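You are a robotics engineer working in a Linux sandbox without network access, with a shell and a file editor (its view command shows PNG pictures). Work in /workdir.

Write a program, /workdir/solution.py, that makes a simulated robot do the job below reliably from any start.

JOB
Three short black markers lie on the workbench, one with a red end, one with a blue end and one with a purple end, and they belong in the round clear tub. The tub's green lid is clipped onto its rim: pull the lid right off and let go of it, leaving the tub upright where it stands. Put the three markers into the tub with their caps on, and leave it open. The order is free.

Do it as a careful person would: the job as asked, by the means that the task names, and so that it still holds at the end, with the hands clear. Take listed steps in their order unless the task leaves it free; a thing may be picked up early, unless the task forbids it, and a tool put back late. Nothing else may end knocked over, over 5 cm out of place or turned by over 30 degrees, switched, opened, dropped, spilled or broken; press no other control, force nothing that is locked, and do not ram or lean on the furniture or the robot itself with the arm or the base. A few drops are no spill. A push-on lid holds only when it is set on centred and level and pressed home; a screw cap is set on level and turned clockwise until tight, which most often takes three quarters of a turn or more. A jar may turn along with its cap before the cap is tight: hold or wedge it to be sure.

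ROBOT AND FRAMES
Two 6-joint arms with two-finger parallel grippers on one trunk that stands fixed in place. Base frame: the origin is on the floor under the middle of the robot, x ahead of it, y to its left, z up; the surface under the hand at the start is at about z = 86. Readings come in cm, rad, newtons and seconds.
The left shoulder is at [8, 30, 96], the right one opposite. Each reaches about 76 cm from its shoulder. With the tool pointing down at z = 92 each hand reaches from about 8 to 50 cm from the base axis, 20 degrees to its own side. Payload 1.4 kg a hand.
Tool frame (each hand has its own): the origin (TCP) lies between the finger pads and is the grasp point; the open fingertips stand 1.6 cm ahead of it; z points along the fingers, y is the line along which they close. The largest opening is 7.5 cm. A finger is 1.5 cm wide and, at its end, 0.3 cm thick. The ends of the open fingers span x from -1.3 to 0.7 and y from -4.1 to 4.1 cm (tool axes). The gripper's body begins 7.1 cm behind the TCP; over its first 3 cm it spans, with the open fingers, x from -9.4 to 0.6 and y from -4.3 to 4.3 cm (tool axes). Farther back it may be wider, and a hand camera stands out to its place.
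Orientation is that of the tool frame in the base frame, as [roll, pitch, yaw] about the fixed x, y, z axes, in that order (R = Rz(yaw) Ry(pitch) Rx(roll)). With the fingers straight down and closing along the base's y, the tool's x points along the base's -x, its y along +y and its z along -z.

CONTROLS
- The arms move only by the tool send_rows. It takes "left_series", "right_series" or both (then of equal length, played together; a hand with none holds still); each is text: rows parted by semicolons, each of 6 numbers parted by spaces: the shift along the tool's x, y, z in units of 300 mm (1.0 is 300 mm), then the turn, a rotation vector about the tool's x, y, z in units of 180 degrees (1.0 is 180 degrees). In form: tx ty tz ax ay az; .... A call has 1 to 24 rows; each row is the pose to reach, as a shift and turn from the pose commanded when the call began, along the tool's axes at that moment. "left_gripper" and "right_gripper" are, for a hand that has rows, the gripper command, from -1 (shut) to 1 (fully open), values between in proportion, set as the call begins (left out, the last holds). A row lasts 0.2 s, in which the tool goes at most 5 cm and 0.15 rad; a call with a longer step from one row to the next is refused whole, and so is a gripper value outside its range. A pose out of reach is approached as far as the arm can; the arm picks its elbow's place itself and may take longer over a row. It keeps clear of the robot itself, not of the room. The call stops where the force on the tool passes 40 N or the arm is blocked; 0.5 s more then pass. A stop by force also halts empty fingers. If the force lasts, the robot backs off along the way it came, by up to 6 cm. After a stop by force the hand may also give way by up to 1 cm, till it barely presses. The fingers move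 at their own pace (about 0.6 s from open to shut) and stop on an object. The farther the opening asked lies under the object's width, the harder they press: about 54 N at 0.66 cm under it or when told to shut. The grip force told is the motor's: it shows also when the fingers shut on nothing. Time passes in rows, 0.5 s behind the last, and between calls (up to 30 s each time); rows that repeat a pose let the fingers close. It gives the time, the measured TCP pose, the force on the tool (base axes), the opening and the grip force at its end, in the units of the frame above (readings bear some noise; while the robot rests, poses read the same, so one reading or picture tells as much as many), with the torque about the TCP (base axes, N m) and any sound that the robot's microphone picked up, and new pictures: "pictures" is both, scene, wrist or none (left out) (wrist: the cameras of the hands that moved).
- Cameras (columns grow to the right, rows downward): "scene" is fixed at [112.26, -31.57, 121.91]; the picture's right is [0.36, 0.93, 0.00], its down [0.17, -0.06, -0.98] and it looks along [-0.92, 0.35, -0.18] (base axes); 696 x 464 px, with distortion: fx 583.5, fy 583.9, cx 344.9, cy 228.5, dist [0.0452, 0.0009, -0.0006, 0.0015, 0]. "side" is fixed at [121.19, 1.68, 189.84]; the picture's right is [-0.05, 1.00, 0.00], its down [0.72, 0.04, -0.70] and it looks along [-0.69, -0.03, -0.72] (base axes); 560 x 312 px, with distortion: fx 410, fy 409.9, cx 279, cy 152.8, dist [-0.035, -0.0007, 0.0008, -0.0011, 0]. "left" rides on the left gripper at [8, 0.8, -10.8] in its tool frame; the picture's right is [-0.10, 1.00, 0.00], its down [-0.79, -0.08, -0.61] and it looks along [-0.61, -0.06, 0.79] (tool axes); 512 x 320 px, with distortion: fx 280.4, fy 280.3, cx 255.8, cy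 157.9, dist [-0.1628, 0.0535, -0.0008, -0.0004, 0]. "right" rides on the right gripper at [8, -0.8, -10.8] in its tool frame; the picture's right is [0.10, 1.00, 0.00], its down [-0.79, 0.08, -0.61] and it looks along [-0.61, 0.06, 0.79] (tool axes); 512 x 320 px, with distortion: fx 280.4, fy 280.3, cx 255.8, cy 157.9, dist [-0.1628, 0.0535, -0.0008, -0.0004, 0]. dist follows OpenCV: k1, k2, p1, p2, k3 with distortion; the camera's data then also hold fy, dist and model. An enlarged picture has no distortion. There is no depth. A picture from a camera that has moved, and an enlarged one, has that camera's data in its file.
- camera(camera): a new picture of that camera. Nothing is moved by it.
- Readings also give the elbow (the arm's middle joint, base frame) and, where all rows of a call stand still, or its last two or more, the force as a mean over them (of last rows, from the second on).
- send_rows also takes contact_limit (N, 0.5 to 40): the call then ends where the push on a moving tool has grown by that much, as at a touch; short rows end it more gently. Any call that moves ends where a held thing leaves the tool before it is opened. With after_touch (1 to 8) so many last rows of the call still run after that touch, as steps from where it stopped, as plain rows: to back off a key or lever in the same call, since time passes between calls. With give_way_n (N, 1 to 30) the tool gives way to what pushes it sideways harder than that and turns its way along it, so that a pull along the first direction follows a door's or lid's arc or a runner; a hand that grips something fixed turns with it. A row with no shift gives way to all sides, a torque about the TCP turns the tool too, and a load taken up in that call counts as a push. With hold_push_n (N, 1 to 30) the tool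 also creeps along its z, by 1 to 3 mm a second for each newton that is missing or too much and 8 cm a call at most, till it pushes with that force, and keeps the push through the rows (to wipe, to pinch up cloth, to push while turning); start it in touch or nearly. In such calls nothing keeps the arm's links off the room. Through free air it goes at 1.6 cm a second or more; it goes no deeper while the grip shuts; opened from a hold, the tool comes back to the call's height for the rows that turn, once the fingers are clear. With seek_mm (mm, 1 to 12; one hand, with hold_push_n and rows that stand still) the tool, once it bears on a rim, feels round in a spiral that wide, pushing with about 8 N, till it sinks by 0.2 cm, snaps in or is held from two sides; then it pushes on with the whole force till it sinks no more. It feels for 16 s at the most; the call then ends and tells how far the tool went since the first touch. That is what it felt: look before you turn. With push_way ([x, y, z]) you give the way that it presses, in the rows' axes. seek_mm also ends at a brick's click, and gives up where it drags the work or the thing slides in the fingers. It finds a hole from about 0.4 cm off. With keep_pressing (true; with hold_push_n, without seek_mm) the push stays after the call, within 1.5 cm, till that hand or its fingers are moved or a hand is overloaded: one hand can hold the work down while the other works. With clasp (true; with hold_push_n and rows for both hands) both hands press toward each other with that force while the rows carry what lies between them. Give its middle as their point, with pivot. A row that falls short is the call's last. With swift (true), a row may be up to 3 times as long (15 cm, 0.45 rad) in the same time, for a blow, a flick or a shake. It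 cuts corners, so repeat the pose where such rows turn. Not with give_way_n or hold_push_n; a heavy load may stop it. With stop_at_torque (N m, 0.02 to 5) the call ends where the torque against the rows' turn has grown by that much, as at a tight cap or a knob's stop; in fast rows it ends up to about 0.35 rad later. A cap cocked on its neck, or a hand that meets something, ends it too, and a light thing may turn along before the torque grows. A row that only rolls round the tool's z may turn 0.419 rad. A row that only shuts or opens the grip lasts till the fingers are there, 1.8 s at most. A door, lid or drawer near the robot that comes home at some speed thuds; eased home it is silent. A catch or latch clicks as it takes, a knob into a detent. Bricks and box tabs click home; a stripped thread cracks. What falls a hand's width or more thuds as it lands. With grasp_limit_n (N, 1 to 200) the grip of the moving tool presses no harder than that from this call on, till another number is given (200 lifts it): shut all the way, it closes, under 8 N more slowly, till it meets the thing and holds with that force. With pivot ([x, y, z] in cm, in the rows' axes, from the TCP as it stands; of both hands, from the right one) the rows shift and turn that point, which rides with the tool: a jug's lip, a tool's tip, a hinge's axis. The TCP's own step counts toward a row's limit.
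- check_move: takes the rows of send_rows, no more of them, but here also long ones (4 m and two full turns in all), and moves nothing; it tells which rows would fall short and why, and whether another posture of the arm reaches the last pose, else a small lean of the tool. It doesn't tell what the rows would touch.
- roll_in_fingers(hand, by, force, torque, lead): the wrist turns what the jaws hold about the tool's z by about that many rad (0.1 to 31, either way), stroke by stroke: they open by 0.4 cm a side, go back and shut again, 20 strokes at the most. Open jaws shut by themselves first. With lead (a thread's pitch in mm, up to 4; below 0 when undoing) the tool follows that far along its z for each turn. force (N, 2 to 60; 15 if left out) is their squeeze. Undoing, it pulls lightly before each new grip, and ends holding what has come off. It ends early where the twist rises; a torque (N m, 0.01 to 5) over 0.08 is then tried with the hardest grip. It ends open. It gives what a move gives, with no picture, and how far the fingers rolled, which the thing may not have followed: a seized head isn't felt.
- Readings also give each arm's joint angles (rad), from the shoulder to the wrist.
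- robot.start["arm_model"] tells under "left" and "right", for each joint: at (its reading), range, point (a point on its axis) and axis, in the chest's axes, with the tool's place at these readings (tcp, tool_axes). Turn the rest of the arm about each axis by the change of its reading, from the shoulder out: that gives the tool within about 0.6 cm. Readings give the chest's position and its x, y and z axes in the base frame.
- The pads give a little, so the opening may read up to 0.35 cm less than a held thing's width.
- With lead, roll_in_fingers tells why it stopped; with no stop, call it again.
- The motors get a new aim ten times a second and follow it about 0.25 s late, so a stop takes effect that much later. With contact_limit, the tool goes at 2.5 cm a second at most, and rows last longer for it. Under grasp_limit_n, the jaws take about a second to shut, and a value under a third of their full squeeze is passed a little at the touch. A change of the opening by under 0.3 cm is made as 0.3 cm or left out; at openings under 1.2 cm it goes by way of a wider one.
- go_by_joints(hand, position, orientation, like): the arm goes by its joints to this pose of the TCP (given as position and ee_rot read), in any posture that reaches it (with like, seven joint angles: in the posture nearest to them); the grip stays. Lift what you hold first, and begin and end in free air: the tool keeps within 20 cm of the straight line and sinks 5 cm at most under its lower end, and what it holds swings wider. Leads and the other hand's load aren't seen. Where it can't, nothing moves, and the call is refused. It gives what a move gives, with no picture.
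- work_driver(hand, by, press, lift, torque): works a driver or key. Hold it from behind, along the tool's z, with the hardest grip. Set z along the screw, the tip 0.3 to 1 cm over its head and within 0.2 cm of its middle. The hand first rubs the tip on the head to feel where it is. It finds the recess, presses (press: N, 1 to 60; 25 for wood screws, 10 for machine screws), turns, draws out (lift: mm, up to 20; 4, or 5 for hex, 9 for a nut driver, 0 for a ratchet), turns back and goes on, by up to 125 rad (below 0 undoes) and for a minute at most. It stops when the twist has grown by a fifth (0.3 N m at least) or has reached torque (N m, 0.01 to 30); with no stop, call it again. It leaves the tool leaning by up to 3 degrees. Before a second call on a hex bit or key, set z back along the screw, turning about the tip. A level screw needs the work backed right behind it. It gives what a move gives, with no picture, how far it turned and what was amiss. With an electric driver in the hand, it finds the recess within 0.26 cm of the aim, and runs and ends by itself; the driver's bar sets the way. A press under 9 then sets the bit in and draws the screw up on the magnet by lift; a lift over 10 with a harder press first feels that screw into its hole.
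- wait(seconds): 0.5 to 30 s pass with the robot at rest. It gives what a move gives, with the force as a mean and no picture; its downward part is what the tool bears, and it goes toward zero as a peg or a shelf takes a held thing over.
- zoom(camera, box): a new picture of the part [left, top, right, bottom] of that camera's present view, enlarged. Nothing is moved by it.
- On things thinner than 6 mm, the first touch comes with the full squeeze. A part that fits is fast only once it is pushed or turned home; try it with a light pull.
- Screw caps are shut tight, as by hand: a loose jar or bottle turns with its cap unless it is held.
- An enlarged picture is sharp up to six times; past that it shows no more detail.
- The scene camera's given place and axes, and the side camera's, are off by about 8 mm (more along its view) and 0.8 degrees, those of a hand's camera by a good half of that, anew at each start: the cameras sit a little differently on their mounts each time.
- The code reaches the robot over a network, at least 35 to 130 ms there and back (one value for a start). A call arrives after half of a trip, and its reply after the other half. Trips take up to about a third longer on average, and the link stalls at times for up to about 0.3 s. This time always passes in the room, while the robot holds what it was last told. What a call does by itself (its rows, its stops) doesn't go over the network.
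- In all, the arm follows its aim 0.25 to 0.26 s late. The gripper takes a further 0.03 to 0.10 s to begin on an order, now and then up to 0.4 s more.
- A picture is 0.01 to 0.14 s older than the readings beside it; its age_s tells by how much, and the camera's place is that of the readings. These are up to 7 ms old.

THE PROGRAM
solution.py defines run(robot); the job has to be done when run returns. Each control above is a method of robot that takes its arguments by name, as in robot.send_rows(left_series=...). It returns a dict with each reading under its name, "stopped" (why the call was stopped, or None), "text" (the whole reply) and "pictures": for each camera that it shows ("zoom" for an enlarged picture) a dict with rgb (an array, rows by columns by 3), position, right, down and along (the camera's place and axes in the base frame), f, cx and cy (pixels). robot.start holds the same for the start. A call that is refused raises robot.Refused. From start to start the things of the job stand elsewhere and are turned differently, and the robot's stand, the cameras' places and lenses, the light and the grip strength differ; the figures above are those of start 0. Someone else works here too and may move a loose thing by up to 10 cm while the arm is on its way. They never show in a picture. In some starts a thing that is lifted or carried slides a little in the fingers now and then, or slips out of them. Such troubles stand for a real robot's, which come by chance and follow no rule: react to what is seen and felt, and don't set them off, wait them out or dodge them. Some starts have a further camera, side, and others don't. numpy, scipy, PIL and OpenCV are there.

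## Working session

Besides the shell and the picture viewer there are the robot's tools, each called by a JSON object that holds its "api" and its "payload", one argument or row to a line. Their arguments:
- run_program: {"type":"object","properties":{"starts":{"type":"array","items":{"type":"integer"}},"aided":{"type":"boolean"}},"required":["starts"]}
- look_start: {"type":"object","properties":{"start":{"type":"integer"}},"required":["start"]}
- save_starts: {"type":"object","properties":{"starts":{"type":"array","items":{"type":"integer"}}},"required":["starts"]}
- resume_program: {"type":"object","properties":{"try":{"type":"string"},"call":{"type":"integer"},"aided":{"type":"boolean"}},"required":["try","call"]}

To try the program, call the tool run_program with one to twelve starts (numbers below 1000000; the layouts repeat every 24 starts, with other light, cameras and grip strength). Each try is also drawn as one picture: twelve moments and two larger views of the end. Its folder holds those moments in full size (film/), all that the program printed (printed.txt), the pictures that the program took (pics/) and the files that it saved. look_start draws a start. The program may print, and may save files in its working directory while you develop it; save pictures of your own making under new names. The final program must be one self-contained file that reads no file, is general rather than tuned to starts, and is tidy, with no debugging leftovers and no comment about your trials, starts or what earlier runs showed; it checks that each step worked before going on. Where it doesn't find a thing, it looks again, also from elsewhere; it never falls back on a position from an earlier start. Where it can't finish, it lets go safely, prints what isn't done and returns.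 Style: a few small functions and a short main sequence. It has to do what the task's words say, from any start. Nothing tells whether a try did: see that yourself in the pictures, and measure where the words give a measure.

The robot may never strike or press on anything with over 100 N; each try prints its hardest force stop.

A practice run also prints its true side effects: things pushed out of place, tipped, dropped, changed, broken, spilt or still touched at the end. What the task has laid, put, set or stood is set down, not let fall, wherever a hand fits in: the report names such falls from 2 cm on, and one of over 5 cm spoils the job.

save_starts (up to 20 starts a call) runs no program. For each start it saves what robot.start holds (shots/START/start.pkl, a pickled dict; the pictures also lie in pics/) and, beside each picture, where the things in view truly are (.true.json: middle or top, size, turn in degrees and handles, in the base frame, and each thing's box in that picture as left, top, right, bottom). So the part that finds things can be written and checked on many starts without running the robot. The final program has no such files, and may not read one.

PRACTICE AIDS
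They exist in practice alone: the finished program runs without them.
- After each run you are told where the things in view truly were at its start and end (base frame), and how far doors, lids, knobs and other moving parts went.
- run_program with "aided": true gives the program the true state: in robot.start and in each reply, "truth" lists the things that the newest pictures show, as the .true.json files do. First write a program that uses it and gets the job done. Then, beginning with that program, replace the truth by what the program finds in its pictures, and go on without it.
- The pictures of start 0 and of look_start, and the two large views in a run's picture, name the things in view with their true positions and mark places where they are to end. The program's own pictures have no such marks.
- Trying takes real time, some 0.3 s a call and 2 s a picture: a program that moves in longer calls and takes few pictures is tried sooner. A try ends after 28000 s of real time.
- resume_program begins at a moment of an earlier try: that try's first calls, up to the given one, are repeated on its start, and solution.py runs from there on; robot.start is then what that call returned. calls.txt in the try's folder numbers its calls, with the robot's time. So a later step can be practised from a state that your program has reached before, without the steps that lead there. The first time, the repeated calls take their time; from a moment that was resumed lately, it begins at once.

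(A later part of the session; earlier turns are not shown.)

```bash
cd /workdir && wc -l src/*.py && sed -n 1,420p solution.py
```

```text
  250 src/a_core.py
  104 src/b_view.py
  113 src/c_lid.py
   55 src/d_tub.py
  166 src/e_marker.py
  325 src/f_open.py
  258 src/g_stow.py
 1271 total
"""Pull the lid off the tub, lay it aside and put the three markers in.

Lengths are in cm, forces in N; headings and pitches are in degrees.
"""
import contextlib
import itertools
import re
from collections import namedtuple
from functools import cache, partial

import cv2
import numpy as np
from scipy.optimize import least_squares
from scipy.spatial.transform import Rotation

HANDS = ("left", "right")
UP = np.array([0.0, 0.0, 1.0])
STILL = np.zeros(3)
TABLE = 86.0
TUB_RIM, TUB_FOOT, TUB_HEIGHT = 5.4, 5.0, 10.9
LID_RADIUS, LID_HEIGHT = 5.85, 1.1
RIM_LEVEL = TABLE + TUB_HEIGHT
LID_LEVEL = RIM_LEVEL - 0.25
TRAVEL_LEVEL = RIM_LEVEL + 5.5
MARKER_LENGTH, MARKER_RADIUS = 8.25, 0.85
FULL_OPENING = 7.5
FINGERTIP = np.array([0.1, 0.0, 1.55])
JOINTS = [0, 1, 3, 4, 5, 6]
JOINT_MARGIN = np.array([0.1, 0.1, 0.7, 0.12, 0.22, 0.1])
JOINT_STIFFNESS = np.array([8000.0] * 3 + [1000.0] * 3)  # N cm / rad
JOINT_PLAY = np.array([3.5, 11, 7, 6, 5, 5]) / 1000  # rad by which friction holds a joint back


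class Setback(Exception):
    """A step did not go as planned."""


@contextlib.contextmanager
def trying():
    """Let a step fail, so that the caller can look again."""
    try:
        yield
    except Setback as why:
        print("setback:", why)


# ---------------------------------------------------------------- geometry

def unit(v):
    return v / np.linalg.norm(v, axis=-1, keepdims=True)


def turn(rotvec):
    return Rotation.from_rotvec(rotvec).as_matrix()


def turn_between(a, b):
    return Rotation.from_matrix(b @ a.T).as_rotvec()


def tilt_to(normal, most=1.0):
    """The rotation that leans the vertical toward this normal, by no more than most (rad)."""
    lean = np.cross(UP, unit(normal))
    return turn(lean * min(1, most / (np.linalg.norm(lean) + 1e-9)))


def ahead(heading):
    return np.array([np.cos(np.radians(heading)), np.sin(np.radians(heading)), 0.0])


def heading_of(way):
    return np.degrees(np.arctan2(way[1], way[0]))


def attitude(heading, pitch, roll=0):
    """Tool axes with the fingers along a heading, pitched down, then rolled."""
    return Rotation.from_euler("ZYZ", [heading, 90 + pitch, roll], degrees=True).as_matrix()


def ring(radius, height, start=0.0, end=2 * np.pi, count=40):
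    a = np.linspace(start, end, count)
    return np.c_[radius * np.cos(a), radius * np.sin(a), np.full(count, height)]


# ---------------------------------------------------------------- the robot

class Arm:
    """Kinematics of one arm."""

    def __init__(self, model, chest):
        self.rest, self.limits, self.axes, self.points = (
            np.array(model[key], float)[JOINTS] for key in ("at", "range", "axis", "point"))
        self.points += chest
        self.tcp = np.array(model["tcp"]) + chest
        self.tool = np.array(model["tool_axes"]).T

    def forward(self, angles):
        """The tool's position, axes and Jacobian at these joint angles."""
        rot, shift, joints = np.eye(3), np.zeros(3), []
        for axis, point, angle in zip(self.axes, self.points, angles - self.rest):
            joints.append((rot @ axis, rot @ point + shift))
            step = cv2.Rodrigues(axis * angle)[0]
            shift = shift + rot @ (point - step @ point)
            rot = rot @ step
        position = rot @ self.tcp + shift
        axes, points = map(np.array, zip(*joints))
        return position, rot @ self.tool, np.c_[np.cross(axes, position - points), axes].T

    def solve(self, position, rot):
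        """Joint angles for a pose, or None where it is out of reach."""
        angles, weight = self.rest.copy(), np.array([1, 1, 1, 20, 20, 20.0])
        for _ in range(40):
            p, r, jac = self.forward(angles)
            miss = weight * np.r_[position - p, turn_between(r, rot)]
            if np.linalg.norm(miss) < 0.05:
                return angles
            jac = weight[:, None] * jac
            step = np.linalg.solve(jac.T @ jac + np.eye(6), jac.T @ miss)
            angles = np.clip(angles + step * min(1, 0.4 / np.abs(step).max()), *self.limits.T)
        return None

    def reaches(self, poses, care=1.0):
        """Whether all these poses keep clear of the joints' ends and of a stretched elbow."""
        for pose in poses:
            angles = self.solve(*pose)
            if angles is None or any(np.abs(angles[:, None] - self.limits).min(1) < care * JOINT_MARGIN):
                return False
        return True


class Rig:
    """The robot, commanded in the base frame."""

    def __init__(self, robot):
        self.robot, self.now = robot, dict(robot.start)
        chest = np.array(self.now["chest position"])
        self.arms = {h: Arm(self.now["arm_model"][h], chest) for h in HANDS}
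        self.fixed_cameras = [c for c in self.now["pictures"] if c not in HANDS]
        self.aim = {h: self.pose(h)[1] for h in HANDS}
        self.mount = {h: np.zeros(3) for h in HANDS}
        self.lead = {h: np.zeros(6) for h in HANDS}
        self.held = {}  # how a marker sits in a hand, in the tool's axes
        self.tub = None  # the centre of the rim, where it was last seen
        self.lid_level = LID_LEVEL  # as the last close look had it
        self.front = np.inf  # the least x that is known to be well in from the bench's edge
        self.failed = []  # places and grasps at which no marker was got
        self.lid_loose = False
        self.lid_hooked = False  # and so perhaps askew on the rim
        self.stowed = 0

    def call(self, name, **arguments):
        before = {h: self.angles(h) for h in HANDS}
        try:
            reply = getattr(self.robot, name)(**arguments)
        except self.robot.Refused as why:
            raise Setback(f"{name} was refused: {why}") from why
        self.now.update(reply)
        for sound in re.findall("pop|snap", str(reply.get("heard"))):
            self.lid_loose = sound == "pop"
        for hand in HANDS:
            self.lead[hand] = self.lead_for(hand, self.angles(hand) - before[hand], 0.003)
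            if reply.get("stopped"):
                self.aim[hand], self.lead[hand] = self.pose(hand)[1], np.zeros(6)
        return reply

    def angles(self, hand):
        return np.array(self.now[hand + "_joint angles"])[JOINTS]

    def jacobian(self, hand):
        return self.arms[hand].forward(self.angles(hand))[2]

    def lead_for(self, hand, change, least):
        """How far the command is ahead of each joint, once they have turned that way."""
        return np.where(np.abs(change) > least, np.sign(change) * JOINT_PLAY, self.lead[hand])

    def pose(self, hand):
        rot = Rotation.from_euler("xyz", self.now[hand + "_ee_rot"]).as_matrix()
        return np.array(self.now[hand + "_position"]), rot

    def force(self, hand):
        return np.array(self.now[hand + "_wrist_force"])

    def opening(self, hand):
        return self.now[hand + "_opening"]

    def holds(self, hand):
        return self.now[hand + "_gripper_force"] > 4 and self.opening(hand) > 0.5

    def miss(self, hand, goal):
        """The shift and turn from where the hand is to a goal pose."""
        position, rot = self.pose(hand)
        return np.r_[goal[0] - position, turn_between(rot, goal[1])]

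    def give(self, hand, force):
        """The shift and turn of the command that make the fingertips push so."""
        jac = self.jacobian(hand)
        wrench = np.r_[force, np.cross(self.pose(hand)[1] @ FINGERTIP, force)]
        return jac @ (jac.T @ wrench / JOINT_STIFFNESS)

    def take_up_play(self, hand, step):
        """What to add to a step so that the joints which reverse start at once."""
        jac = self.jacobian(hand)
        lead = self.lead_for(hand, np.linalg.lstsq(jac, step, rcond=1e-4)[0], 0.001)
        extra, self.lead[hand] = jac @ (lead - self.lead[hand]), lead
        return extra

    def move(self, steps, pace=3.0, hold=1, opening=None, free=True, **options):
        """Shift and turn the hands, {hand: step}."""
        count = max(np.linalg.norm(s[:3]) / pace + np.linalg.norm(s[3:]) / min(0.11, pace / 15)
                    for s in steps.values())
        count = int(np.clip(np.ceil(count), 1, 24 - hold))
        for hand, step in steps.items():
            extra = self.take_up_play(hand, step) if free else 0
            rows = [extra + step * min(1, (i + 1) / count) for i in range(count + hold)]
            axes = self.aim[hand]
            options[hand + "_series"] = "; ".join(
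                " ".join(f"{v:.5f}" for v in np.r_[row[:3] @ axes / 30, row[3:] @ axes / np.pi])
                for row in rows)
            if opening is not None:
                options[hand + "_gripper"] = 2 * opening / FULL_OPENING - 1
            self.aim[hand] = turn(rows[-1][3:]) @ axes
        stopped = self.call("send_rows", **options).get("stopped")
        if stopped:
            raise Setback(stopped.split(";")[0])

    def shift(self, hand, shift, **options):
        self.move({hand: np.r_[shift, STILL]}, **options)

    def grip(self, hand, opening, hold=2, **options):
        self.shift(hand, STILL, hold=hold, opening=opening, **options)

    def go(self, hand, goal, **options):
        self.move({hand: self.miss(hand, goal)}, **options)

    def reach(self, hand, goal, within=0.5, tries=4, **options):
        """Go straight to a pose, and make up for what the soft joints fall short."""
        if not self.arms[hand].reaches([goal], 0.3):
            raise Setback(f"out of the {hand} hand's reach")
        for _ in range(tries):
            self.go(hand, goal, **options)
            if np.linalg.norm(self.miss(hand, goal) * [1, 1, 1, 5, 5, 5]) < within:
                break

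    def look(self, camera):
        view = View(self.call("camera", camera=camera)["pictures"][camera])
        if camera in HANDS:
            view.ride_on(self.pose(camera), self.mount[camera], self.opening(camera))
        return view


# ---------------------------------------------------------------- pictures

FINGER_HULL = np.array([[0.6, 0, 1.6], [-1.3, 0, 1.0], [-8, 0, -6], [0.6, 0, -6],
                        [0.6, 0.35, 1.6], [0.6, 2.9, -4.5], [0.6, 3.2, -6], [-8, 3.2, -6]])
FINGER_END = np.array([[0.6, 0.75, -1.2], [0.6, 0.53, 0.2], [0.6, 0.3, 1.55], [0.6, 0, 1.55],
                       [-0.3, 0, 1.55], [-0.65, 0, 1.33], [-1.2, 0, 0.68]])
PALM = np.array([[x, y, -5.2] for x in (0.8, -9) for y in (-7, 0, 7)] +
                [[3.5, y, -8.0] for y in (-7, 0, 7)])


def finger(points, side, opening):
    return (points + [0, opening / 2, 0]) * [1, side, 1]


class View:
    """A picture with its camera; clear marks what the own hand does not hide."""

    def __init__(self, picture):
        self.rgb = picture["rgb"].astype(np.float32)
        self.eye = np.array(picture["position"], float)
        self.axes = np.array([picture[key] for key in ("right", "down", "along")], float)
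        self.f = picture["f"]
        self.matrix = np.array([[self.f, 0, picture["cx"]],
                                [0, picture.get("fy", self.f), picture["cy"]], [0, 0, 1.0]])
        self.dist = np.array(picture.get("dist", np.zeros(5)), float)
        self.clear = np.zeros(self.rgb.shape[:2], np.float32)
        self.clear[3:-3, 3:-3] = 1

    def ride_on(self, pose, mount, opening):
        position, rot = pose
        self.eye = self.eye + rot @ mount
        for hull in (finger(FINGER_HULL, -1, opening), finger(FINGER_HULL, 1, opening), PALM):
            self.hide(position + hull @ rot.T)

    def hide(self, points):
        outline = cv2.convexHull(self.project(points).astype(np.int32))
        cv2.fillConvexPoly(self.clear, outline, 0)
        cv2.polylines(self.clear, [outline], True, 0, 5)

    def project(self, points):
        local = (np.reshape(points, (-1, 3)) - self.eye) @ self.axes.T
        depth = np.maximum(local[:, 2], 0.5 * np.hypot(local[:, 0], local[:, 1]) + 1e-3)
        flat = local[:, :2] / depth[:, None]
        r2 = (flat ** 2).sum(1, keepdims=True)
        bent = flat * (1 + self.dist[0] * r2 + self.dist[1] * r2 ** 2)
        pixels = bent * np.diag(self.matrix)[:2] + self.matrix[:2, 2]
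        return pixels.reshape(np.shape(points)[:-1] + (2,))

    def rays(self, pixels):
        flat = cv2.undistortPointsIter(np.reshape(pixels, (-1, 1, 2)).astype(float), self.matrix,
                                       self.dist, None, None, (3, 30, 1e-7))[:, 0]
        return unit(np.c_[flat, np.ones(len(flat))] @ self.axes)

    def on_level(self, pixels, height):
        rays = self.rays(pixels)
        return self.eye + rays * (height - self.eye[2]) / rays[:, 2:]


def sample(image, pixels):
    places = np.reshape(pixels, (-1, pixels.shape[-2], 2)).astype(np.float32)
    return cv2.remap(image, places, None, cv2.INTER_LINEAR).reshape(pixels.shape[:-1] + image.shape[2:])


def across(view, *curves):
    """The points of these curves, and the picture's unit normals to them."""
    normals = [unit(np.gradient(view.project(c), axis=0)) @ [[0, -1], [1, 0]] for c in curves]
    return np.vstack(curves), np.vstack(normals)


def climb(score, start, spread, count=300, rounds=9):
    """The parameters near start that score best, by rounds of ever closer trials."""
    rng, best, cover = np.random.default_rng(0), np.array(start, float), np.diag(np.square(spread))
    for _ in range(rounds):
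        trials = np.vstack([best, rng.multivariate_normal(best, cover, count)])
        elite = trials[np.argsort(-score(trials))[:count // 12]]
        best, cover = elite[0], 0.15 * cover + np.cov(elite.T)
    return best


def densify(line, count):
    """Points along a picture's polyline, with the normals to their left."""
    length = np.r_[0, np.cumsum(np.linalg.norm(np.diff(line, axis=0), axis=1))]
    at = np.linspace(0, length[-1], count)
    points = np.c_[np.interp(at, length, line[:, 0]), np.interp(at, length, line[:, 1])]
    return points, unit(np.gradient(points, axis=0)) @ [[0, -1], [1, 0]]


def mount_error(view, pose):
    """How far the hand camera sits off its given place, from the open fingertips."""
    position, rot = pose
    light = cv2.GaussianBlur(np.log(view.rgb[..., 0] + 15), (0, 0), 0.8)
    shifts = np.mgrid[-24:24.1:0.5, -24:24.1:0.5].reshape(2, -1).T
    tips, seen = [], []
    for side in (-1, 1):
        end = position + finger(FINGER_END, side, FULL_OPENING) @ rot.T
        points, normals = densify(view.project(end), 50)
        places, out = points + shifts[:, None], -side * normals
        edge = np.tanh(2 * (sample(light, places + out) - sample(light, places - out)))
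        tips.append(end[2])
        seen.append(view.project(end[2]) + shifts[edge.mean(1).argmax()])
    fit = least_squares(lambda m: (view.project(np.array(tips) - rot @ m) - seen).ravel(), STILL)
    return fit.x if np.linalg.norm(fit.x) < 1.6 and fit.cost < 4 else None


# ---------------------------------------------------------------- seeing the lid

def greenness(view):
    r, g, b = cv2.GaussianBlur(view.rgb, (0, 0), 0.7).transpose(2, 0, 1)
    return np.where((b > 0.5 * g) & (b < 1.1 * g), (g - r) / (g + r + 30), np.float32(0))


def green_outlines(view):
    """Points round the largest green patches, by a strict and by laxer measures of green."""
    green = cv2.resize(greenness(view), None, fx=3, fy=3)
    for rank, level in itertools.product((0, 1), (0.15, 0.08, 0.04)):
        blobs = cv2.findContours(np.uint8(green > level), cv2.RETR_EXTERNAL, cv2.CHAIN_APPROX_NONE)[0]
        for blob in sorted(blobs, key=cv2.contourArea, reverse=True)[rank:rank + 1]:
            pixels = (blob[::max(1, len(blob) // 130), 0] - 1.0) / 3
            pixels = pixels[sample(view.clear, pixels) > 0.9]
            if cv2.contourArea(blob) > 1000 and len(pixels) > 40:
                yield pixels


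def lid_edges(centre, normal, eye):
    """The lid's hem, the near edge of its top and the edge that bounds it above, seen from the eye."""
    rot = tilt_to(normal)
    x, y, z = (eye - centre) @ rot
    middle, half = np.arctan2(y, x), np.arccos(min(0.999, LID_RADIUS / np.hypot(x, y)))
    hem = ring(LID_RADIUS, -LID_HEIGHT / 2, middle - half, middle + half)
    near, far = (ring(LID_RADIUS - 0.02, LID_HEIGHT / 2 - 0.02, middle + half, middle - half + more)
                 for more in (0, 2 * np.pi * (z > LID_HEIGHT / 2)))
    return centre + np.array([hem, near, far]) @ rot.T


def signed_distance(points, polygon):
    edge, to = np.roll(polygon, -1, 0) - polygon, points[:, None] - polygon
    along = np.clip((to * edge).sum(2) / ((edge ** 2).sum(1) + 1e-9), 0, 1)
    distance = np.linalg.norm(to - along[..., None] * edge, axis=2).min(1)
    crossed = (((to[..., 1] > 0) != (to[..., 1] > edge[:, 1]))
               & (to[..., 0] < to[..., 1] * edge[:, 0] / (edge[:, 1] + 1e-12)))
    return np.where(crossed.sum(1) % 2, -distance, distance)


def fit_lid(view, pixels, guess):
    """The lid's centre and normal from a green outline, and the share of it that fits.
    Where glare whitens the lid's top, the green ends at the skirt."""
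    rays = view.rays(pixels)
    facing = Rotation.align_vectors([UP], [rays.mean(0)])[0].as_matrix()

    def flat(directions):
        local = unit(directions) @ facing.T
        return view.f * local[:, :2] / np.maximum(local[:, 2:], 0.05)

    def misfit(x):
        hem, near, far = map(flat, lid_edges(x[:3], np.r_[x[3:], 1], view.eye) - view.eye)
        whole, skirt = (signed_distance(flat(rays), np.vstack([hem, top])) for top in (far, near))
        skirt = np.hypot(skirt, 0.6)
        return np.r_[np.where(np.abs(whole) < skirt, whole, skirt), 0.1 * (x[:3] - guess), 6 * x[3:]]

    fits = []
    for rise in (0, -1, 1):
        x = np.r_[guess + rise * UP, 0, 0]
        for scale in (30, 4, 1):
            fit = least_squares(misfit, x, loss="cauchy", f_scale=scale,
                                x_scale=[1, 1, 1, 0.1, 0.1], max_nfev=20)
            x = fit.x
        fits.append(fit)
    best = min(fits, key=lambda fit: fit.cost)
    return best.x[:3], unit(np.r_[best.x[3:], 1]), np.mean(np.abs(best.fun[:-5]) < 1.3)
```

```bash
cd /workdir && cat src/e_marker.py src/g_stow.py
```

```text
# ---------------------------------------------------------------- seeing the markers

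Marker = namedtuple("Marker", "centre axis")  # the axis points to the cap
GRIP_DEPTH = 1.05  # how far ahead of the TCP the fingertips take a marker off the bench
CELL = 0.25
BENCH = np.mgrid[20:78:CELL, -60:42:CELL].transpose(1, 2, 0)


def marker_points(marker):
    aside = unit(np.cross(marker.axis, [0.01, 1, 0]))
    rim = ring(MARKER_RADIUS, 0, count=9)[:, :2] @ [aside, np.cross(marker.axis, aside)]
    return np.vstack([marker.centre + s * MARKER_LENGTH / 2 * marker.axis + rim for s in (-1, 0, 1)])


def from_above(view, height):
    """The picture laid on a level over the bench, and which cells of it are seen."""
    pixels = view.project(np.dstack([BENCH, np.full(BENCH.shape[:2], height)]))
    return sample(view.rgb, pixels), sample(view.clear, pixels) > 0.9


def dark_bars(view):
    """Middles and headings of dark patches that are about the size of a marker."""
    colours, seen = from_above(view, TABLE + MARKER_RADIUS)
    light = np.where(seen, colours[..., 1], np.median(colours[seen][:, 1])).astype(np.uint8)
    dark = seen * np.clip(1 - light / (cv2.medianBlur(light, 45) + np.float32(10)), 0, 0.7)
    x, y = np.mgrid[-6:6.1:CELL, -6:6.1:CELL]
    headings, answers = np.arange(0, 180, 10), []
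    for c, s, _ in map(ahead, headings):
        along, aside = np.abs(c * x + s * y), np.abs(c * y - s * x)
        core = (along < 3.7) & (aside < 0.6)
        around = (along < 6) & (aside < 2.3) & ((along > 5) | (aside > 1.3))
        answers.append(cv2.filter2D(dark, -1, core / core.sum() - around / around.sum()))
    best = np.max(answers, 0)
    peaks = (best > 0.25) & (best == cv2.dilate(best, np.ones((9, 9))))
    for cell in sorted(zip(*np.nonzero(peaks)), key=lambda cell: -best[cell])[:12]:
        yield BENCH[cell], headings[np.argmax([answer[cell] for answer in answers])]


def marker_score(view, width):
    """A measure of how well trials (centres and axes) lie on a dark marker's outline."""
    r, g, b = np.log(cv2.GaussianBlur(view.rgb, (0, 0), 0.5 * width) + 25).transpose(2, 0, 1)
    light = np.minimum(r, g) + np.clip(g - b, -0.1, 0.4)  # the wood is yellower, even in shadow
    t, one = np.linspace(-1, 1, 14), np.ones(14)
    along = np.r_[0.9 * t, one, 0.9 * t, -one][:, None] * (MARKER_LENGTH / 2 - 0.05)
    aside = np.r_[one, np.sin(1.2 * t), -one, np.sin(1.2 * t)][:, None]
    radius = MARKER_RADIUS - 0.05 + 0.05 * np.sign(along - 0.8) - 0.08 * (np.abs(aside) < 1)

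    def score(centres, axes):
        centres, axes = centres[:, None], axes[:, None]
        side = unit(np.cross(axes, view.eye - centres))
        spine = centres + along * axes
        hidden_face = np.sign(((spine - view.eye) * axes).sum(-1, keepdims=True) * along)
        bulge = hidden_face * np.sqrt(1 - aside ** 2) * np.cross(side, axes)
        pixels = view.project(spine + radius * (aside * side + bulge))
        inward = width * unit(view.project(centres + along.clip(-3, 3) * axes) - pixels)
        step = sample(light, pixels - inward) - sample(light, pixels + inward)
        shown = sample(view.clear, pixels - inward)
        return (np.tanh(step / 0.7) * shown).sum(1) / (shown.sum(1) + 8)

    return score


def fit_marker(view, placing, start, spread, doubt):
    """The centre and axis that fit best, of those that placing gives, and how well."""
    start, spread = np.array(start, float), np.array(spread)
    size = view.f * MARKER_RADIUS / np.linalg.norm(placing(start[None])[0] - view.eye)
    coarse, fine = marker_score(view, 0.6 * size), marker_score(view, 1 + 0.1 * size)

    def weighed(score):
        return lambda trials: score(*placing(trials)) - (doubt * (trials - start) ** 2).sum(1)

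    trials = np.random.default_rng(0).normal(start, spread, (3000, len(start)))
    bests = trials[np.argsort(-weighed(coarse)(trials))[:3]]
    for score, *search in ((coarse, spread / 5, 100, 4), (fine, spread / 8, 120, 8)):
        bests = np.array([climb(weighed(score), best, *search) for best in bests])
    centres, axes = placing(bests[[weighed(fine)(bests).argmax()]])
    return centres[0], axes[0], fine(centres, axes)[0]


def bench_colour(view, centre, axis, aside):
    """The colour of the wood round a marker, or None where it has other things round it."""
    c, s, _ = ring(1, 0, count=33)[1:].T
    pixels = view.project(centre + np.outer((9 * c).clip(-5.8, 5.8), axis)
                          + np.outer((4 * s).clip(-2.2, 2.2), aside))
    colours = sample(view.rgb, pixels)[sample(view.clear, pixels) > 0.9]
    if len(colours) < 8:
        return None
    r, g, b = np.log(colours + 20).T
    wood = (r - b > 0.12) & (np.abs(g - np.median(g)) < 0.5)
    floor = np.median(colours[:, 1]) < 0.42 * np.percentile(view.rgb[view.clear > 0][:, 1], 70)
    return np.median(colours, 0) if wood.mean() > 0.7 and not floor else None


def cap_side(view, centre, axis):
    """1 or -1 for the end that is red, blue or purple while the other is black; else 0."""
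    aside = unit(np.cross(axis, view.eye - centre))
    pixels = view.project(centre + np.linspace(-3.7, 3.7, 24)[:, None, None] * axis
                          + np.outer([-0.45, 0, 0.45], aside))
    bench = bench_colour(view, centre, axis, aside)
    if bench is None or sample(view.clear, pixels).mean() < 0.88:
        return 0
    colours = sample(view.rgb, pixels)
    tint = np.log(colours[..., [0, 2]].max(-1) + 20) - np.log(colours[..., 1] + 20)
    ends = np.percentile([tint[:8], tint[-8:]], 65, axis=(1, 2))
    sign = 1 if ends[1] > ends[0] else -1
    dark = np.mean(colours[..., 1].min(1) < 0.5 * bench[1]) > 0.85
    black = np.median(colours[::sign][2:12].max(-1)) < 0.5 * bench[0] and ends.min() > -0.06
    return sign * (dark and black and np.ptp(ends) > 0.06)


def lying(eye, trials):
    """Markers that show over these places of the bench, at these heights over it and headings."""
    rays = np.c_[trials[:, :2], np.full(len(trials), TABLE + MARKER_RADIUS)] - eye
    axes = np.c_[np.cos(trials[:, 3]), np.sin(trials[:, 3]), np.zeros(len(trials))]
    return eye + rays * (1 + trials[:, 2:3] / rays[:, 2:]), axes


def fit_lying(view, place, heading, off):
    """The marker that fits best where one shows within about off of this place, and how well."""
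    centre, axis, fit = fit_marker(view, partial(lying, view.eye), [*place, 0, np.radians(heading)],
                                   [off, off, 1.8, 0.15], doubt=[0, 0, 0.004, 0])
    on_bench = centre[0] < 72 and abs(centre[2] - TABLE - MARKER_RADIUS) < 5
    return Marker(centre, axis), fit * on_bench


def see_markers(view):
    """The markers that lie on the bench in this view."""
    found, markers = [], []
    for bar in dark_bars(view):
        (centre, axis), fit = fit_lying(view, *bar, 2)
        sign = fit > 0.45 and cap_side(view, centre, axis)
        if sign:
            found.append((fit, Marker(centre, sign * axis)))
    for _, marker in sorted(found, key=lambda pair: -pair[0]):
        if sample(view.clear, view.project([marker.centre]))[0] > 0.9:
            view.hide(marker_points(marker))
            markers.append(marker)
    return markers


def see_held(view, pose, held):
    """How the marker sits in the fingers now, in the tool's axes."""
    def placing(trials):
        slide, depth, angle, askew = trials.T[..., None]
        axes = unit(np.c_[np.cos(angle), askew, np.sin(angle)])
        return pose[0] + (depth * UP + slide * axes) @ pose[1].T, axes @ pose[1].T

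    slide, angle = held.centre[0] / held.axis[0], np.arctan2(held.axis[2], held.axis[0])
    centre, axis, fit = fit_marker(view, placing, [slide, GRIP_DEPTH, angle, 0], [1.5, 0.4, 0.25, 0.12],
                                   doubt=[0, 0.3, 0.3, 0.3])
    if fit < 0.35:
        raise Setback("the marker does not show in the fingers")
    return Marker((centre - pose[0]) @ pose[1], axis @ pose[1])


def free_spot(view, wanted, radius, tub, allowed):
    """The place nearest to the wanted one that has bare bench, like that by the tub, all round."""
    colours, seen = from_above(view, TABLE)
    tones = np.log(cv2.blur(colours, (5, 5)) + 20)
    nearby = np.linalg.norm(BENCH - (wanted[:2] + tub[:2]) / 2, axis=2) < 12
    tones -= np.median(tones[seen & nearby], 0)
    bare = (np.ptp(tones, axis=2) < 0.15) & (np.abs(tones[..., 1]) < 0.35)
    taken = np.where(seen, ~bare, 0.3) + (np.linalg.norm(BENCH - tub[:2], axis=2) < TUB_RIM + 2)
    disc = np.hypot(*np.mgrid[-radius:radius:CELL, -radius:radius:CELL]) < radius
    cost = 100 * cv2.filter2D(taken, -1, disc / disc.sum()) + np.linalg.norm(BENCH - wanted[:2], axis=2)
    return np.r_[BENCH[np.unravel_index((cost - 200 * allowed).argmin(), cost.shape)], TABLE]
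# ---------------------------------------------------------------- putting the markers in

Grasp = namedtuple("Grasp", "hand sign pitch skew lean")  # sign: 1 with the fingers toward the cap
PICK_OPENING, DROP_OPENING = 3.8, 2.7


@cache
def hand_points(opening):
    """Points on the fingers, the gripper's body and its camera, in the tool's axes."""
    z = np.r_[np.linspace(1.55, -6, 16), np.arange(-7.5, -22, -1.5)]
    thick = np.interp(-z, [-1.55, 1.2, 4.5, 6], [0.3, 0.75, 2.9, 3.2])
    wide = np.where(z < -6, 5.5, opening / 2 + thick)
    back = np.interp(-z, [-1.55, -0.7, 5.5, 7], [-0.4, -1.3, -8.5, -9.4])
    body = [np.c_[0.6 + share * (back - 0.6), side * wide, z]
            for share in np.linspace(0, 1, 5) for side in (-1, 0, 1)]
    return np.vstack(body + [list(itertools.product((7, 9), (-1.8, 1.8), (-9.8, -11.8)))])


def picking_pose(grasp, marker, away=0.0, back=0.0):
    """The fingertips on the bench astride the marker's barrel, or drawn away along the fingers."""
    heading = heading_of(grasp.sign * marker.axis) + grasp.skew
    rot = turn(np.radians(grasp.lean) * ahead(heading)) @ attitude(heading, grasp.pitch)
    corner = 0.5 * abs(rot[2, 0]) + 1.8 * abs(rot[2, 1])
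    tips = marker.centre - 1.3 * marker.axis + (corner - MARKER_RADIUS) * UP
    return tips - rot @ (FINGERTIP + [-back, 0, away]), rot


def failures(rig, marker):
    """The grasps that have come to nothing at this marker's place."""
    return [grasp for place, grasp in rig.failed if np.linalg.norm((place - marker.centre)[:2]) < 3]


def merit(rig, marker, grasp):
    """Good grasps keep off the tub, are steep, square, upright and untried, and are the right hand's."""
    swept = np.vstack([position + hand_points(PICK_OPENING) @ rot.T for position, rot in (
        picking_pose(grasp, marker, *at) for at in ((0, 0), (4.5, 1), (11, 3)))]) - rig.tub
    room = np.maximum(np.hypot(swept[:, 0], swept[:, 1]) - TUB_RIM, swept[:, 2]).min()
    tried = sum(0.2 + 0.1 * np.equal(grasp[1:], other[1:]).sum() * (grasp.hand == other.hand)
                for other in failures(rig, marker))
    return (min(0, room - 1.7) - (grasp.skew / 50) ** 2 - (grasp.lean / 15) ** 2 - tried
            - abs(grasp.pitch - 72) / 50 - max(0, 54 - grasp.pitch) / 12 - (grasp.hand == "left"))


def choose_grasp(rig, markers):
    """The marker that can be taken best, and how."""
    grasps = [Grasp(hand, *rest) for hand, steepest in (("right", 88), ("left", 64))
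              for rest in itertools.product((-1, 1), range(steepest, 44, -4), range(-30, 31, 10),
                                            (-10, 0, 10))]
    choices = [(marker, grasp) for marker in markers for grasp in grasps
               if picking_pose(grasp, marker)[1][0, 2] > -0.2]
    merits = np.array([merit(rig, *choice) for choice in choices])
    for index in np.argsort(-merits)[:np.sum(merits > -3.5)]:
        marker, grasp = choices[index]
        position, rot = picking_pose(grasp, marker, 11, 3)
        above = np.r_[position[:2], TRAVEL_LEVEL], rot
        if rig.arms[grasp.hand].reaches([picking_pose(grasp, marker), above]):
            return marker, grasp
    rig.failed += [(marker.centre, Grasp(None, 0, 0, 0, 0)) for marker in markers]
    raise Setback("a marker is out of reach")


def see_again(rig, hand, marker):
    """The same marker as the hand's camera has it now, by outline where sheen hides its colours."""
    def off(seen):
        return np.linalg.norm((seen.centre - marker.centre)[:2]) + 35 * (1 - seen.axis @ marker.axis)

    view = rig.look(hand)
    place = view.on_level(view.project(marker.centre), TABLE + MARKER_RADIUS)[0, :2]
    outline, fit = fit_lying(view, place, heading_of(marker.axis), 0.6)
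    for seen in sorted(see_markers(view), key=off) + [outline] * int(fit > 0.45):
        if off(seen) < 4:
            return seen
    raise Setback("the marker is not where it was")


def touch_down(rig, hand, pose_at):
    """Bring the fingertips down to the bench along the fingers."""
    rig.reach(hand, pose_at(2.2), pace=0.8, within=0.2)
    rig.go(hand, pose_at(0.7), pace=0.5)
    feel_down(rig, hand, pose_at(0))


def pick_up(rig, marker, grasp):
    """Take the marker off the bench and lift it a little."""
    hand, picking = grasp.hand, partial(picking_pose, grasp)
    withdraw(rig, *(other for other in HANDS if other != hand))
    travel(rig, hand, picking(marker, 11, 3), opening=5.5)
    marker = see_again(rig, hand, marker)
    rig.reach(hand, picking(marker, 4.5, 1), pace=1.5, within=0.4, opening=PICK_OPENING)
    marker = see_again(rig, hand, marker)
    touch_down(rig, hand, partial(picking, marker))
    rig.grip(hand, 0, hold=6, grasp_limit_n=15)
    if not 1.3 < rig.opening(hand) < 2.6:
        rig.grip(hand, PICK_OPENING, hold=3)
        raise Setback("the fingers missed the marker")
    position, rot = picking(marker)
    centre, axis = [marker.centre - position, marker.axis] @ rot * [1, 0, 1]
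    rig.held[hand] = Marker(centre, unit(axis))
    rig.shift(hand, 5 * UP, pace=1)


def raise_marker(rig):
    """Lift the right hand straight up to the level that clears the tub."""
    position, rot = rig.pose("right")
    above = np.r_[position[:2], max(position[2], TRAVEL_LEVEL)]
    poses = [(above, rot @ turn([0, -nod, 0])) for nod in np.arange(0, 0.7, 0.07)]
    rig.go("right", first_in_reach(rig, "right", poses), pace=1.5)


def set_down(rig, hand, laying):
    """Lay the held marker on the bench, by the poses that would pick it up there."""
    way_there = np.linspace(rig.pose(hand)[0], laying(5)[0], 20) - rig.tub
    if np.hypot(way_there[:, 0], way_there[:, 1]).min() < TUB_RIM + 3 or hand == "right":
        travel(rig, hand, laying(5))
    rig.reach(hand, laying(5), pace=1.5, tries=2)
    touch_down(rig, hand, laying)
    rig.grip(hand, PICK_OPENING, hold=4)
    rig.go(hand, laying(6), pace=0.8)


def pass_on(rig, spot):
    """Lay the left hand's marker at the spot, pointing ahead, for the right hand to take."""
    axis = rig.held["left"].axis
    sign = -np.sign(axis[0])
    grasp = Grasp("left", sign, np.clip(np.degrees(np.arccos(sign * axis[2])), 45, 75), 0, 0)
    layings = (partial(picking_pose, grasp, Marker(spot + MARKER_RADIUS * UP, sign * ahead(heading)))
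               for heading in (0, -10, 10, -20, 20, -30, 30))
    set_down(rig, "left", first_in_reach(rig, "left", layings, lambda at: [at(), at(11, 3)]))


def note_held(rig, view):
    """See how the right hand's marker sits now, and leave it out of the view."""
    position, rot = rig.pose("right")
    rig.held["right"] = see_held(view, (position, rot), rig.held["right"])
    view.hide(position + marker_points(rig.held["right"]) @ rot.T)


def find_tub(rig):
    """Bring the tub's place up to date, looking past the fingers on one side or the other.
    Where it has moved, a second look has to bear that out."""
    places = [rig.tub]
    for aside, beyond in ((9, 0), (-9, 0), (0, 0), (9, -7), (-9, -7), (18, 0), (-18, 0), (0, 6)):
        view = look_at_tub(rig, places[-1], aside, beyond)
        if rig.holds("right"):
            note_held(rig, view)
        seen, fit = see_tub(view, places[-1], 13, 0.65)
        if fit > 0.4:
            places.append(np.r_[seen[:2], rig.tub[2]])
            if np.linalg.norm(places[:-1] - places[-1], axis=1).min() < 4:
                rig.tub = places[-1]
                return
    raise Setback("the open tub was not found")


def dropping_pose(rig, rim, rot, rise, back=0.4):
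    """The held marker over the rim, its lowest point so far above it, its top clear of the far side."""
    held = rig.held["right"]
    over = rim - back * ahead(heading_of(rot[:, 2])) - rot @ held.centre
    return np.r_[over[:2], rim[2] + rise - (marker_points(held) @ rot[2]).min()], rot


def aim_at_tub(rig):
    """Bring the marker up to the tub; the rim as the hand has it there, and the hand's axes."""
    raise_marker(rig)
    find_tub(rig)
    heading = heading_of(rig.tub - rig.arms["right"].points[0])
    rim = rig.tub - 0.6 * ahead(heading)
    rot = first_in_reach(rig, "right", (attitude(heading, pitch) for pitch in range(66, 30, -3)),
                         lambda rot: [dropping_pose(rig, rim, rot, *at) for at in ((4, 0.4), (-4, -1))])
    rig.reach("right", dropping_pose(rig, rim, rot, 2.5, 2.4), pace=1.2, within=0.6)
    view = rig.look("right")
    note_held(rig, view)
    closer, fit = see_tub(view, rim, 2, 0.3)
    off = np.linalg.norm((closer - rim)[:2])
    return (closer if fit > 0.4 and off < 4 or fit > 0.32 and off < 1.6 else rim), rot


def put_in(rig):
    """Lower the right hand's marker into the tub as far as the fingers fit, and let go."""
    rim, rot = aim_at_tub(rig)
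    dropping = partial(dropping_pose, rig, rim, rot)
    rig.reach("right", dropping(1.2), pace=0.6, within=0.2)
    points = dropping(0, 0)[0] - rim + hand_points(DROP_OPENING) @ rot.T
    depth = points[np.hypot(points[:, 0], points[:, 1]) > TUB_RIM - 1.4, 2].min()
    try:
        rig.reach("right", dropping(-depth / 2), pace=0.5, within=0.3, tries=2)
        if rig.miss("right", dropping(-depth / 2))[2] < -1:
            raise Setback("the marker came down on the rim")
        rig.go("right", dropping(-depth), pace=0.5)
        rig.grip("right", DROP_OPENING, hold=5)
    finally:
        rig.stowed += not rig.holds("right")
        rig.go("right", dropping(4), pace=0.8)


def markers_outside(rig):
    """The markers that show on the bench; more views are taken where picking has failed."""
    markers = []
    views = itertools.islice(look_round(rig), 3 if rig.stowed >= 3 else None)
    for number, view in enumerate(views):
        for marker in see_markers(view):
            places = np.vstack([marker.centre, view.on_level(view.project(marker.centre), TABLE + 1.5)])
            if np.linalg.norm((places - rig.tub)[:, :2], axis=1).min() > TUB_FOOT:
                markers.append(marker)
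        if any(len(failures(rig, marker)) <= number for marker in markers):
            break
    rig.front = min(rig.front, rig.tub[0] + 3, *(marker.centre[0] for marker in markers))
    return markers


def relay_spot(rig):
    """A free place that both hands reach, well in from the bench's edge."""
    farther = np.max([np.linalg.norm(BENCH - arm.points[0][:2], axis=2) for arm in rig.arms.values()], 0)
    wanted = np.array([max(46, rig.front), max(rig.tub[1] + 14, -2)])
    return find_spot(rig, wanted, 6, (farther < 58) & (BENCH[..., 0] > min(rig.front, 54) - 1))


def stow(rig, marker, grasp):
    """Put this marker into the tub, or have the left hand bring it within the right one's reach."""
    hand = grasp.hand
    deliver = partial(put_in, rig) if hand == "right" else partial(pass_on, rig, relay_spot(rig))
    put_back = partial(set_down, rig, hand, partial(picking_pose, grasp, marker))
    with trying():
        pick_up(rig, marker, grasp)
    if not rig.holds(hand):
        rig.failed.append((marker.centre, grasp))
    for step in [deliver] * 4 + [put_back, partial(let_go, rig, hand)]:
        if rig.holds(hand):
            with trying():
                step()


def fill_tub(rig):
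    """Stow markers till none shows on the bench any more."""
    for _ in range(16):
        with trying():
            find_tub(rig)
            markers = markers_outside(rig)
            if not markers or rig.stowed >= 3 and all(failures(rig, marker) for marker in markers):
                break
            stow(rig, *choose_grasp(rig, markers))
    if rig.stowed < 3:
        raise Setback(f"only {rig.stowed} of the three markers were put into the tub")


def run(robot):
    rig = Rig(robot)
    try:
        get_ready(rig)
        open_tub(rig)
        fill_tub(rig)
        print("done")
    except Setback as why:
        print("not finished:", why)
    for hand in filter(rig.holds, HANDS):
        with trying():
            let_go(rig, hand)
    withdraw(rig)
```

```bash
cd /workdir && cat x8.py harness.py lg.sh mk.py; ls runs/047_start28251/pics | head -40; sed -n 60,200p runs/047_start28251/calls.txt | awk '{printf "%s:%s:%s  ", $1,$2,$4}'
```

```text
def run(robot):
    rig=Rig(robot)
    try:
        get_ready(rig); open_tub(rig); snap(rig,'open'); Dev.vars['peek']=1
        fill_tub(rig); say('done',loud=True)
    except Setback as why: say('not finished',why,loud=True)
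    withdraw(rig)
# ================= dev harness
import pickle,base64,time
np.set_printoptions(precision=1,suppress=True,linewidth=250)
class Dev: calls=0; truth=[]; snaps={}; quiet=False; lines=[]; vars={}
_call=Rig.call
def _dcall(self,name,**k):
    r=_call(self,name,**k); Dev.calls+=1
    for t in r.get('truth') or []:
        if t['name'] in('parts tub','parts tub lid'): Dev.vars[t['name']]=t
    if r.get('heard'): say('  heardkey',repr(r['heard']))
    if r.get('truth'): Dev.truth=r['truth']
    if r.get('stopped'): say('  STOP',r['stopped'][:70])
    for l in r['text'].split('\n'):
        if 'out of reach' in l: say('  OOR',l[:5],l[54:170])
    return r
Rig.call=_dcall
def say(*a,loud=False):
    s=f'{Dev.calls}: '+' '.join(str(x) for x in a)
    for _ in range(3): s=s.replace('. ',' ').replace('.]',']').replace('  ',' ').replace('[ ','[').replace(',','')
    open('log.txt','a').write(s+'\n')
    if loud: print(s)
def angs(R,h):
    z=R[:,2]; return np.array([np.degrees(np.arctan2(z[1],z[0])),-np.degrees(np.arcsin(z[2])),np.degrees(np.arcsin(R[2,0] if abs(R[2,1])>.7 else R[2,1]))]).round()
def log(rig,tag,hands=HANDS,loud=False):
    o=tag
    for h in hands:
        p,R=rig.pose(h); o+=f"|{h[0]}{p} a{angs(R,h)} f{rig.force(h).round()} o{rig.opening(h):.1f}"
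    for n in('parts tub','parts tub lid'):
        t=Dev.vars.get(n)
        if t: o+=f"|{n[-3:]}{t['centre']}t{t['tilt']}"
    say(o,loud=loud)
def snap(rig,tag,**v):
    Dev.snaps[Dev.calls]=dict(rig={k:x for k,x in rig.__dict__.items() if k not in('robot','now','arms')},arms={h:a.__dict__ for h,a in rig.arms.items()},v=v,calls=Dev.calls)
    pickle.dump(Dev.snaps,open('snaps.pkl','wb')); say('SNAP',tag)
_look=Rig.look
def _dlook(self,camera):
    v=_look(self,camera)
    if camera in HANDS: Dev.vars.setdefault('looks',{})[Dev.calls]=(self.opening(camera),self.mount[camera]); pickle.dump(Dev.vars['looks'],open('looks.pkl','wb'))
    return v
Rig.look=_dlook
def restore(robot):
    s=pickle.loads(base64.b64decode(SNAP)); rig=Rig.__new__(Rig); rig.__dict__.update(s['rig']); rig.robot=robot; rig.now=dict(robot.start); rig.arms={}
    for h,d in s['arms'].items(): rig.arms[h]=Arm.__new__(Arm); rig.arms[h].__dict__.update(d)
    Dev.calls=s['calls']; return rig,s['v']
_see=see_lid
def see_lid(view,guess=None):
    r=_see(view,guess); say('  see',None if r is None else (r[0],np.degrees(r[1][:2]).round()))
    return r
def zoom_at(rig,c,size=14,cam='scene'):
    if cam not in Dev.vars: Dev.vars[cam]=rig.look(cam)
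    v=Dev.vars[cam]; u=v.project(c); w=v.f*size/np.linalg.norm(c-v.eye)/2; H,W=v.clear.shape
    rig.call('zoom',camera=cam,box=[int(x) for x in(max(0,u[0]-1.5*w),max(0,u[1]-w),min(W,u[0]+1.5*w),min(H,u[1]+w))])
_reach=Rig.reach
def _dreach(self,hand,goal,*a,**k):
    _reach(self,hand,goal,*a,**k); log(self,f'm{self.miss(hand,goal)[:3]}',[hand])
Rig.reach=_dreach
_go=Rig.go
def _dgo(self,hand,goal,*a,**k):
    _go(self,hand,goal,*a,**k)
    import sys
    if sys._getframe(1).f_code.co_name!='reach': log(self,f'm{self.miss(hand,goal)[:3]}',[hand])
Rig.go=_dgo
def true_of(robot,name): return [np.array(t['centre']) for t in robot.start['truth'] if t['name']==name]
_move=Rig.move
def _dmove(self,steps,*a,**k):
    try: _move(self,steps,*a,**k)
    finally:
        if Dev.vars.get('fine') and (k.get('free') is False or 'hold' in k):
            o='  .'
            for h in HANDS: o+=f"|{h[0]}{self.pose(h)[0]} f{self.force(h).round()}"+(f" o{self.opening(h):.1f}" if h=='left' else '')
            for n in('parts tub','parts tub lid'):
                t=Dev.vars.get(n); o+=f"|{t['centre'] if n=='parts tub' else ''}t{t['tilt']}"+(f" y{t.get('turned',t.get('turn',t.get('yaw')))}" if n=='parts tub' else '')
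            say(o)
            if Dev.vars.get('zoom') and 'hold' in k: zoom_at(self,np.array(Dev.vars['parts tub lid']['centre'])+[0,3,-1],7,Dev.vars['zoom'])
Rig.move=_dmove

def _near(name,p):
    c=[np.array(t['centre']) for t in Dev.truth if t['name']==name]
    return min(c,key=lambda t:np.linalg.norm(t-p)) if c else np.full(3,np.nan)
def _wrap(name,show):
    f=globals()[name]
    def g(*a,**k):
        r=f(*a,**k); say('  '+name,show(r,*a)); return r
    globals()[name]=g
_wrap('see_tub',lambda r,*a:(r[0],'true',_near('parts tub',r[0])+[0,0,5.45],round(float(r[1]),2)))
_wrap('see_markers',lambda r,*a:[(m.centre,round(heading_of(-m.axis)),_near('mini marker',m.centre)) for m in r])
_wrap('see_held',lambda r,*a:(r.centre,round(np.degrees(np.arctan2(abs(r.axis[0]),-r.axis[2]*np.sign(r.axis[0]))))))
_wrap('choose_grasp',lambda r,*a:(r[0].centre,tuple(r[1])))
_wrap('free_spot',lambda r,*a:r)
_wrap('mount_error',lambda r,*a:r)
_grip=Rig.grip
def _dgrip(self,hand,opening,*a,**k):
    if Dev.vars.get('peek') and self.lid_loose:
        self.look('scene'); p=self.pose(hand)[0]; say('  pregrip',opening,p,self.force(hand).round(),'mk',_near('mini marker',p),'tub',_near('parts tub',p),Dev.vars['parts tub']['tilt'])
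    _grip(self,hand,opening,*a,**k); say('  grip',hand,self.opening(hand),self.now[hand+'_gripper_force'])
Rig.grip=_dgrip
@contextlib.contextmanager
def trying():
    try: yield
    except Setback as why: say('setback:',why,loud=True)
def rebuild(robot):
    s=pickle.loads(base64.b64decode(SNAP))
    class R: start=dict(robot.start,arm_model=s['arm_model'],pictures={c:0 for c in s['cams']})
    R.start.setdefault('chest position',[0,0,96]); rig=Rig(R); rig.robot=robot; Dev.calls=s['calls']; return rig
_feel=feel_down
def feel_down(rig,hand,goal):
    c=Dev.calls; _feel(rig,hand,goal); log(rig,f'felt{Dev.calls-c} m{rig.miss(hand,goal)[:3]}',[hand])
#!/bin/bash
# lg.sh run_start [from [to]]
grep -v -e SNAP -e heardkey /workdir/runs/$1/log.txt | sed 's/array//g;s/np.float64//g;s/((/(/g' | awk -F: -v a=${2:-0} -v b=${3:-9999} '$1>=a && $1<=b' | cut -c1-${W:-170}
"mk.py [exp.py [run call]]"
import sys,glob,pickle,base64
s=''.join(open(f).read() for f in sorted(glob.glob('/workdir/src/*.py')))
if len(sys.argv)>1:
    s+=open('/workdir/harness.py').read()
    if len(sys.argv)>2 and sys.argv[2][0]=='S':
        st=pickle.load(open(f'/workdir/shots/{sys.argv[2][1:]}/start.pkl','rb')); sn=dict(arm_model=st['arm_model'],cams=list(st['pictures']),calls=int(sys.argv[3]))
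        s+=f'SNAP={base64.b64encode(pickle.dumps(sn))!r}\n'
    elif len(sys.argv)>2:
        sn=pickle.load(open(glob.glob(f'/workdir/runs/{sys.argv[2]}*/snaps.pkl')[0],'rb'))[int(sys.argv[3])]
        s+=f'SNAP={base64.b64encode(pickle.dumps(sn))!r}\n'
    s+=open(sys.argv[1]).read()
open('/workdir/solution.py','w').write(s.rstrip()+'\n')
000_left.json
000_left.png
000_right.json
000_right.png
000_scene.json
000_scene.png
000_side.json
000_side.png
007_left.json
007_left.png
009_left.json
009_left.png
011_right.json
011_right.png
014_right.json
014_right.png
015_scene.json
015_scene.png
018_right.json
018_right.png
020_right.json
020_right.png
023_right.json
023_right.png
025_right.json
025_right.png
032_left.json
032_left.png
034_left.json
034_left.png
064_right.json
064_right.png
066_right.json
066_right.png
093_right.json
093_right.png
097_right.json
097_right.png
099_right.json
099_right.png
60:101.9:send_rows  61:106.1:send_rows  62:108.4:send_rows  63:110.8:send_rows  64:112.0:send_rows  65:113.7:send_rows  66:114.9:send_rows  67:116.0:send_rows  68:117.2:send_rows  69:119.4:send_rows  70:120.7:send_rows  71:123.1:send_rows  72:127.9:send_rows  73:131.7:send_rows  74:131.8:camera  75:134.0:send_rows  76:135.0:send_rows  77:135.0:camera  78:137.4:send_rows  79:137.4:camera  80:143.2:send_rows  81:143.2:camera  82:146.4:send_rows  83:150.0:send_rows  84:151.3:send_rows  85:151.4:camera  86:153.9:send_rows  87:154.0:camera  88:156.6:send_rows  89:158.2:send_rows  90:159.3:send_rows  91:160.5:send_rows  92:164.0:send_rows  93:165.8:send_rows  94:167.9:send_rows  95:169.5:send_rows  96:170.5:send_rows  97:171.4:send_rows  98:172.4:send_rows  99:174.0:send_rows  100:175.1:send_rows  101:176.9:send_rows  102:179.0:send_rows  103:180.6:send_rows  104:185.0:send_rows  105:189.5:send_rows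  106:189.6:camera  107:192.1:send_rows  108:192.2:camera  109:197.4:send_rows  110:200.6:send_rows  111:200.6:camera  112:205.9:send_rows  113:210.8:send_rows  114:212.6:send_rows  115:212.7:camera  116:215.4:send_rows  117:215.5:camera  118:218.3:send_rows  119:219.8:send_rows  120:221.0:send_rows  121:222.1:send_rows  122:223.3:send_rows  123:226.9:send_rows  124:228.6:send_rows  125:231.2:send_rows  126:234.2:send_rows  127:234.2:camera  128:239.1:send_rows  129:240.3:send_rows  130:240.3:camera  131:242.3:send_rows  132:244.2:send_rows  133:245.2:send_rows  134:246.5:send_rows  135:248.6:send_rows  136:250.9:send_rows  137:254.1:send_rows  138:254.2:camera  139:256.7:send_rows  140:256.7:camera  141:261.1:send_rows  142:262.6:send_rows  143:262.7:camera  144:266.3:send_rows  145:267.4:send_rows  146:268.6:send_rows  147:269.8:send_rows  148:272.9:send_rows  149:273.0:camera  150:275.5:send_rows  151:275.5:camera  152:280.9:send_rows  153:284.1:send_rows  154:284.2:camera  155:292.3:send_rows  156:297.6:send_rows  157:299.4:send_rows  158:299.4:camera  159:303.3:send_rows  160:303.3:camera  161:305.2:send_rows  162:308.4:send_rows  163:308.4:camera  164:311.0:send_rows  165:311.0:camera  166:316.9:send_rows  167:320.2:send_rows  168:320.3:camera  169:325.0:send_rows  170:328.2:send_rows  171:328.2:camera  172:338.1:send_rows  173:339.6:send_rows  174:339.6:camera  175:342.6:send_rows  176:342.6:camera  177:346.0:send_rows  178:346.9:send_rows  179:347.9:send_rows  180:348.9:send_rows  181:350.4:send_rows  182:351.6:send_rows  183:354.9:send_rows  184:355.9:send_rows  185:359.7:send_rows  186:359.7:camera  187:362.3:send_rows  188:362.3:camera  189:368.3:send_rows  190:368.4:camera  191:371.6:send_rows  192:375.7:send_rows  193:377.3:send_rows  194:377.3:camera  195:381.6:send_rows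  196:382.5:send_rows  197:383.5:send_rows  198:383.5:camera  199:386.5:send_rows  200:387.9:send_rows  
```

```bash
cd /workdir && python mk.py x8.py
```

```text
(no output)
```

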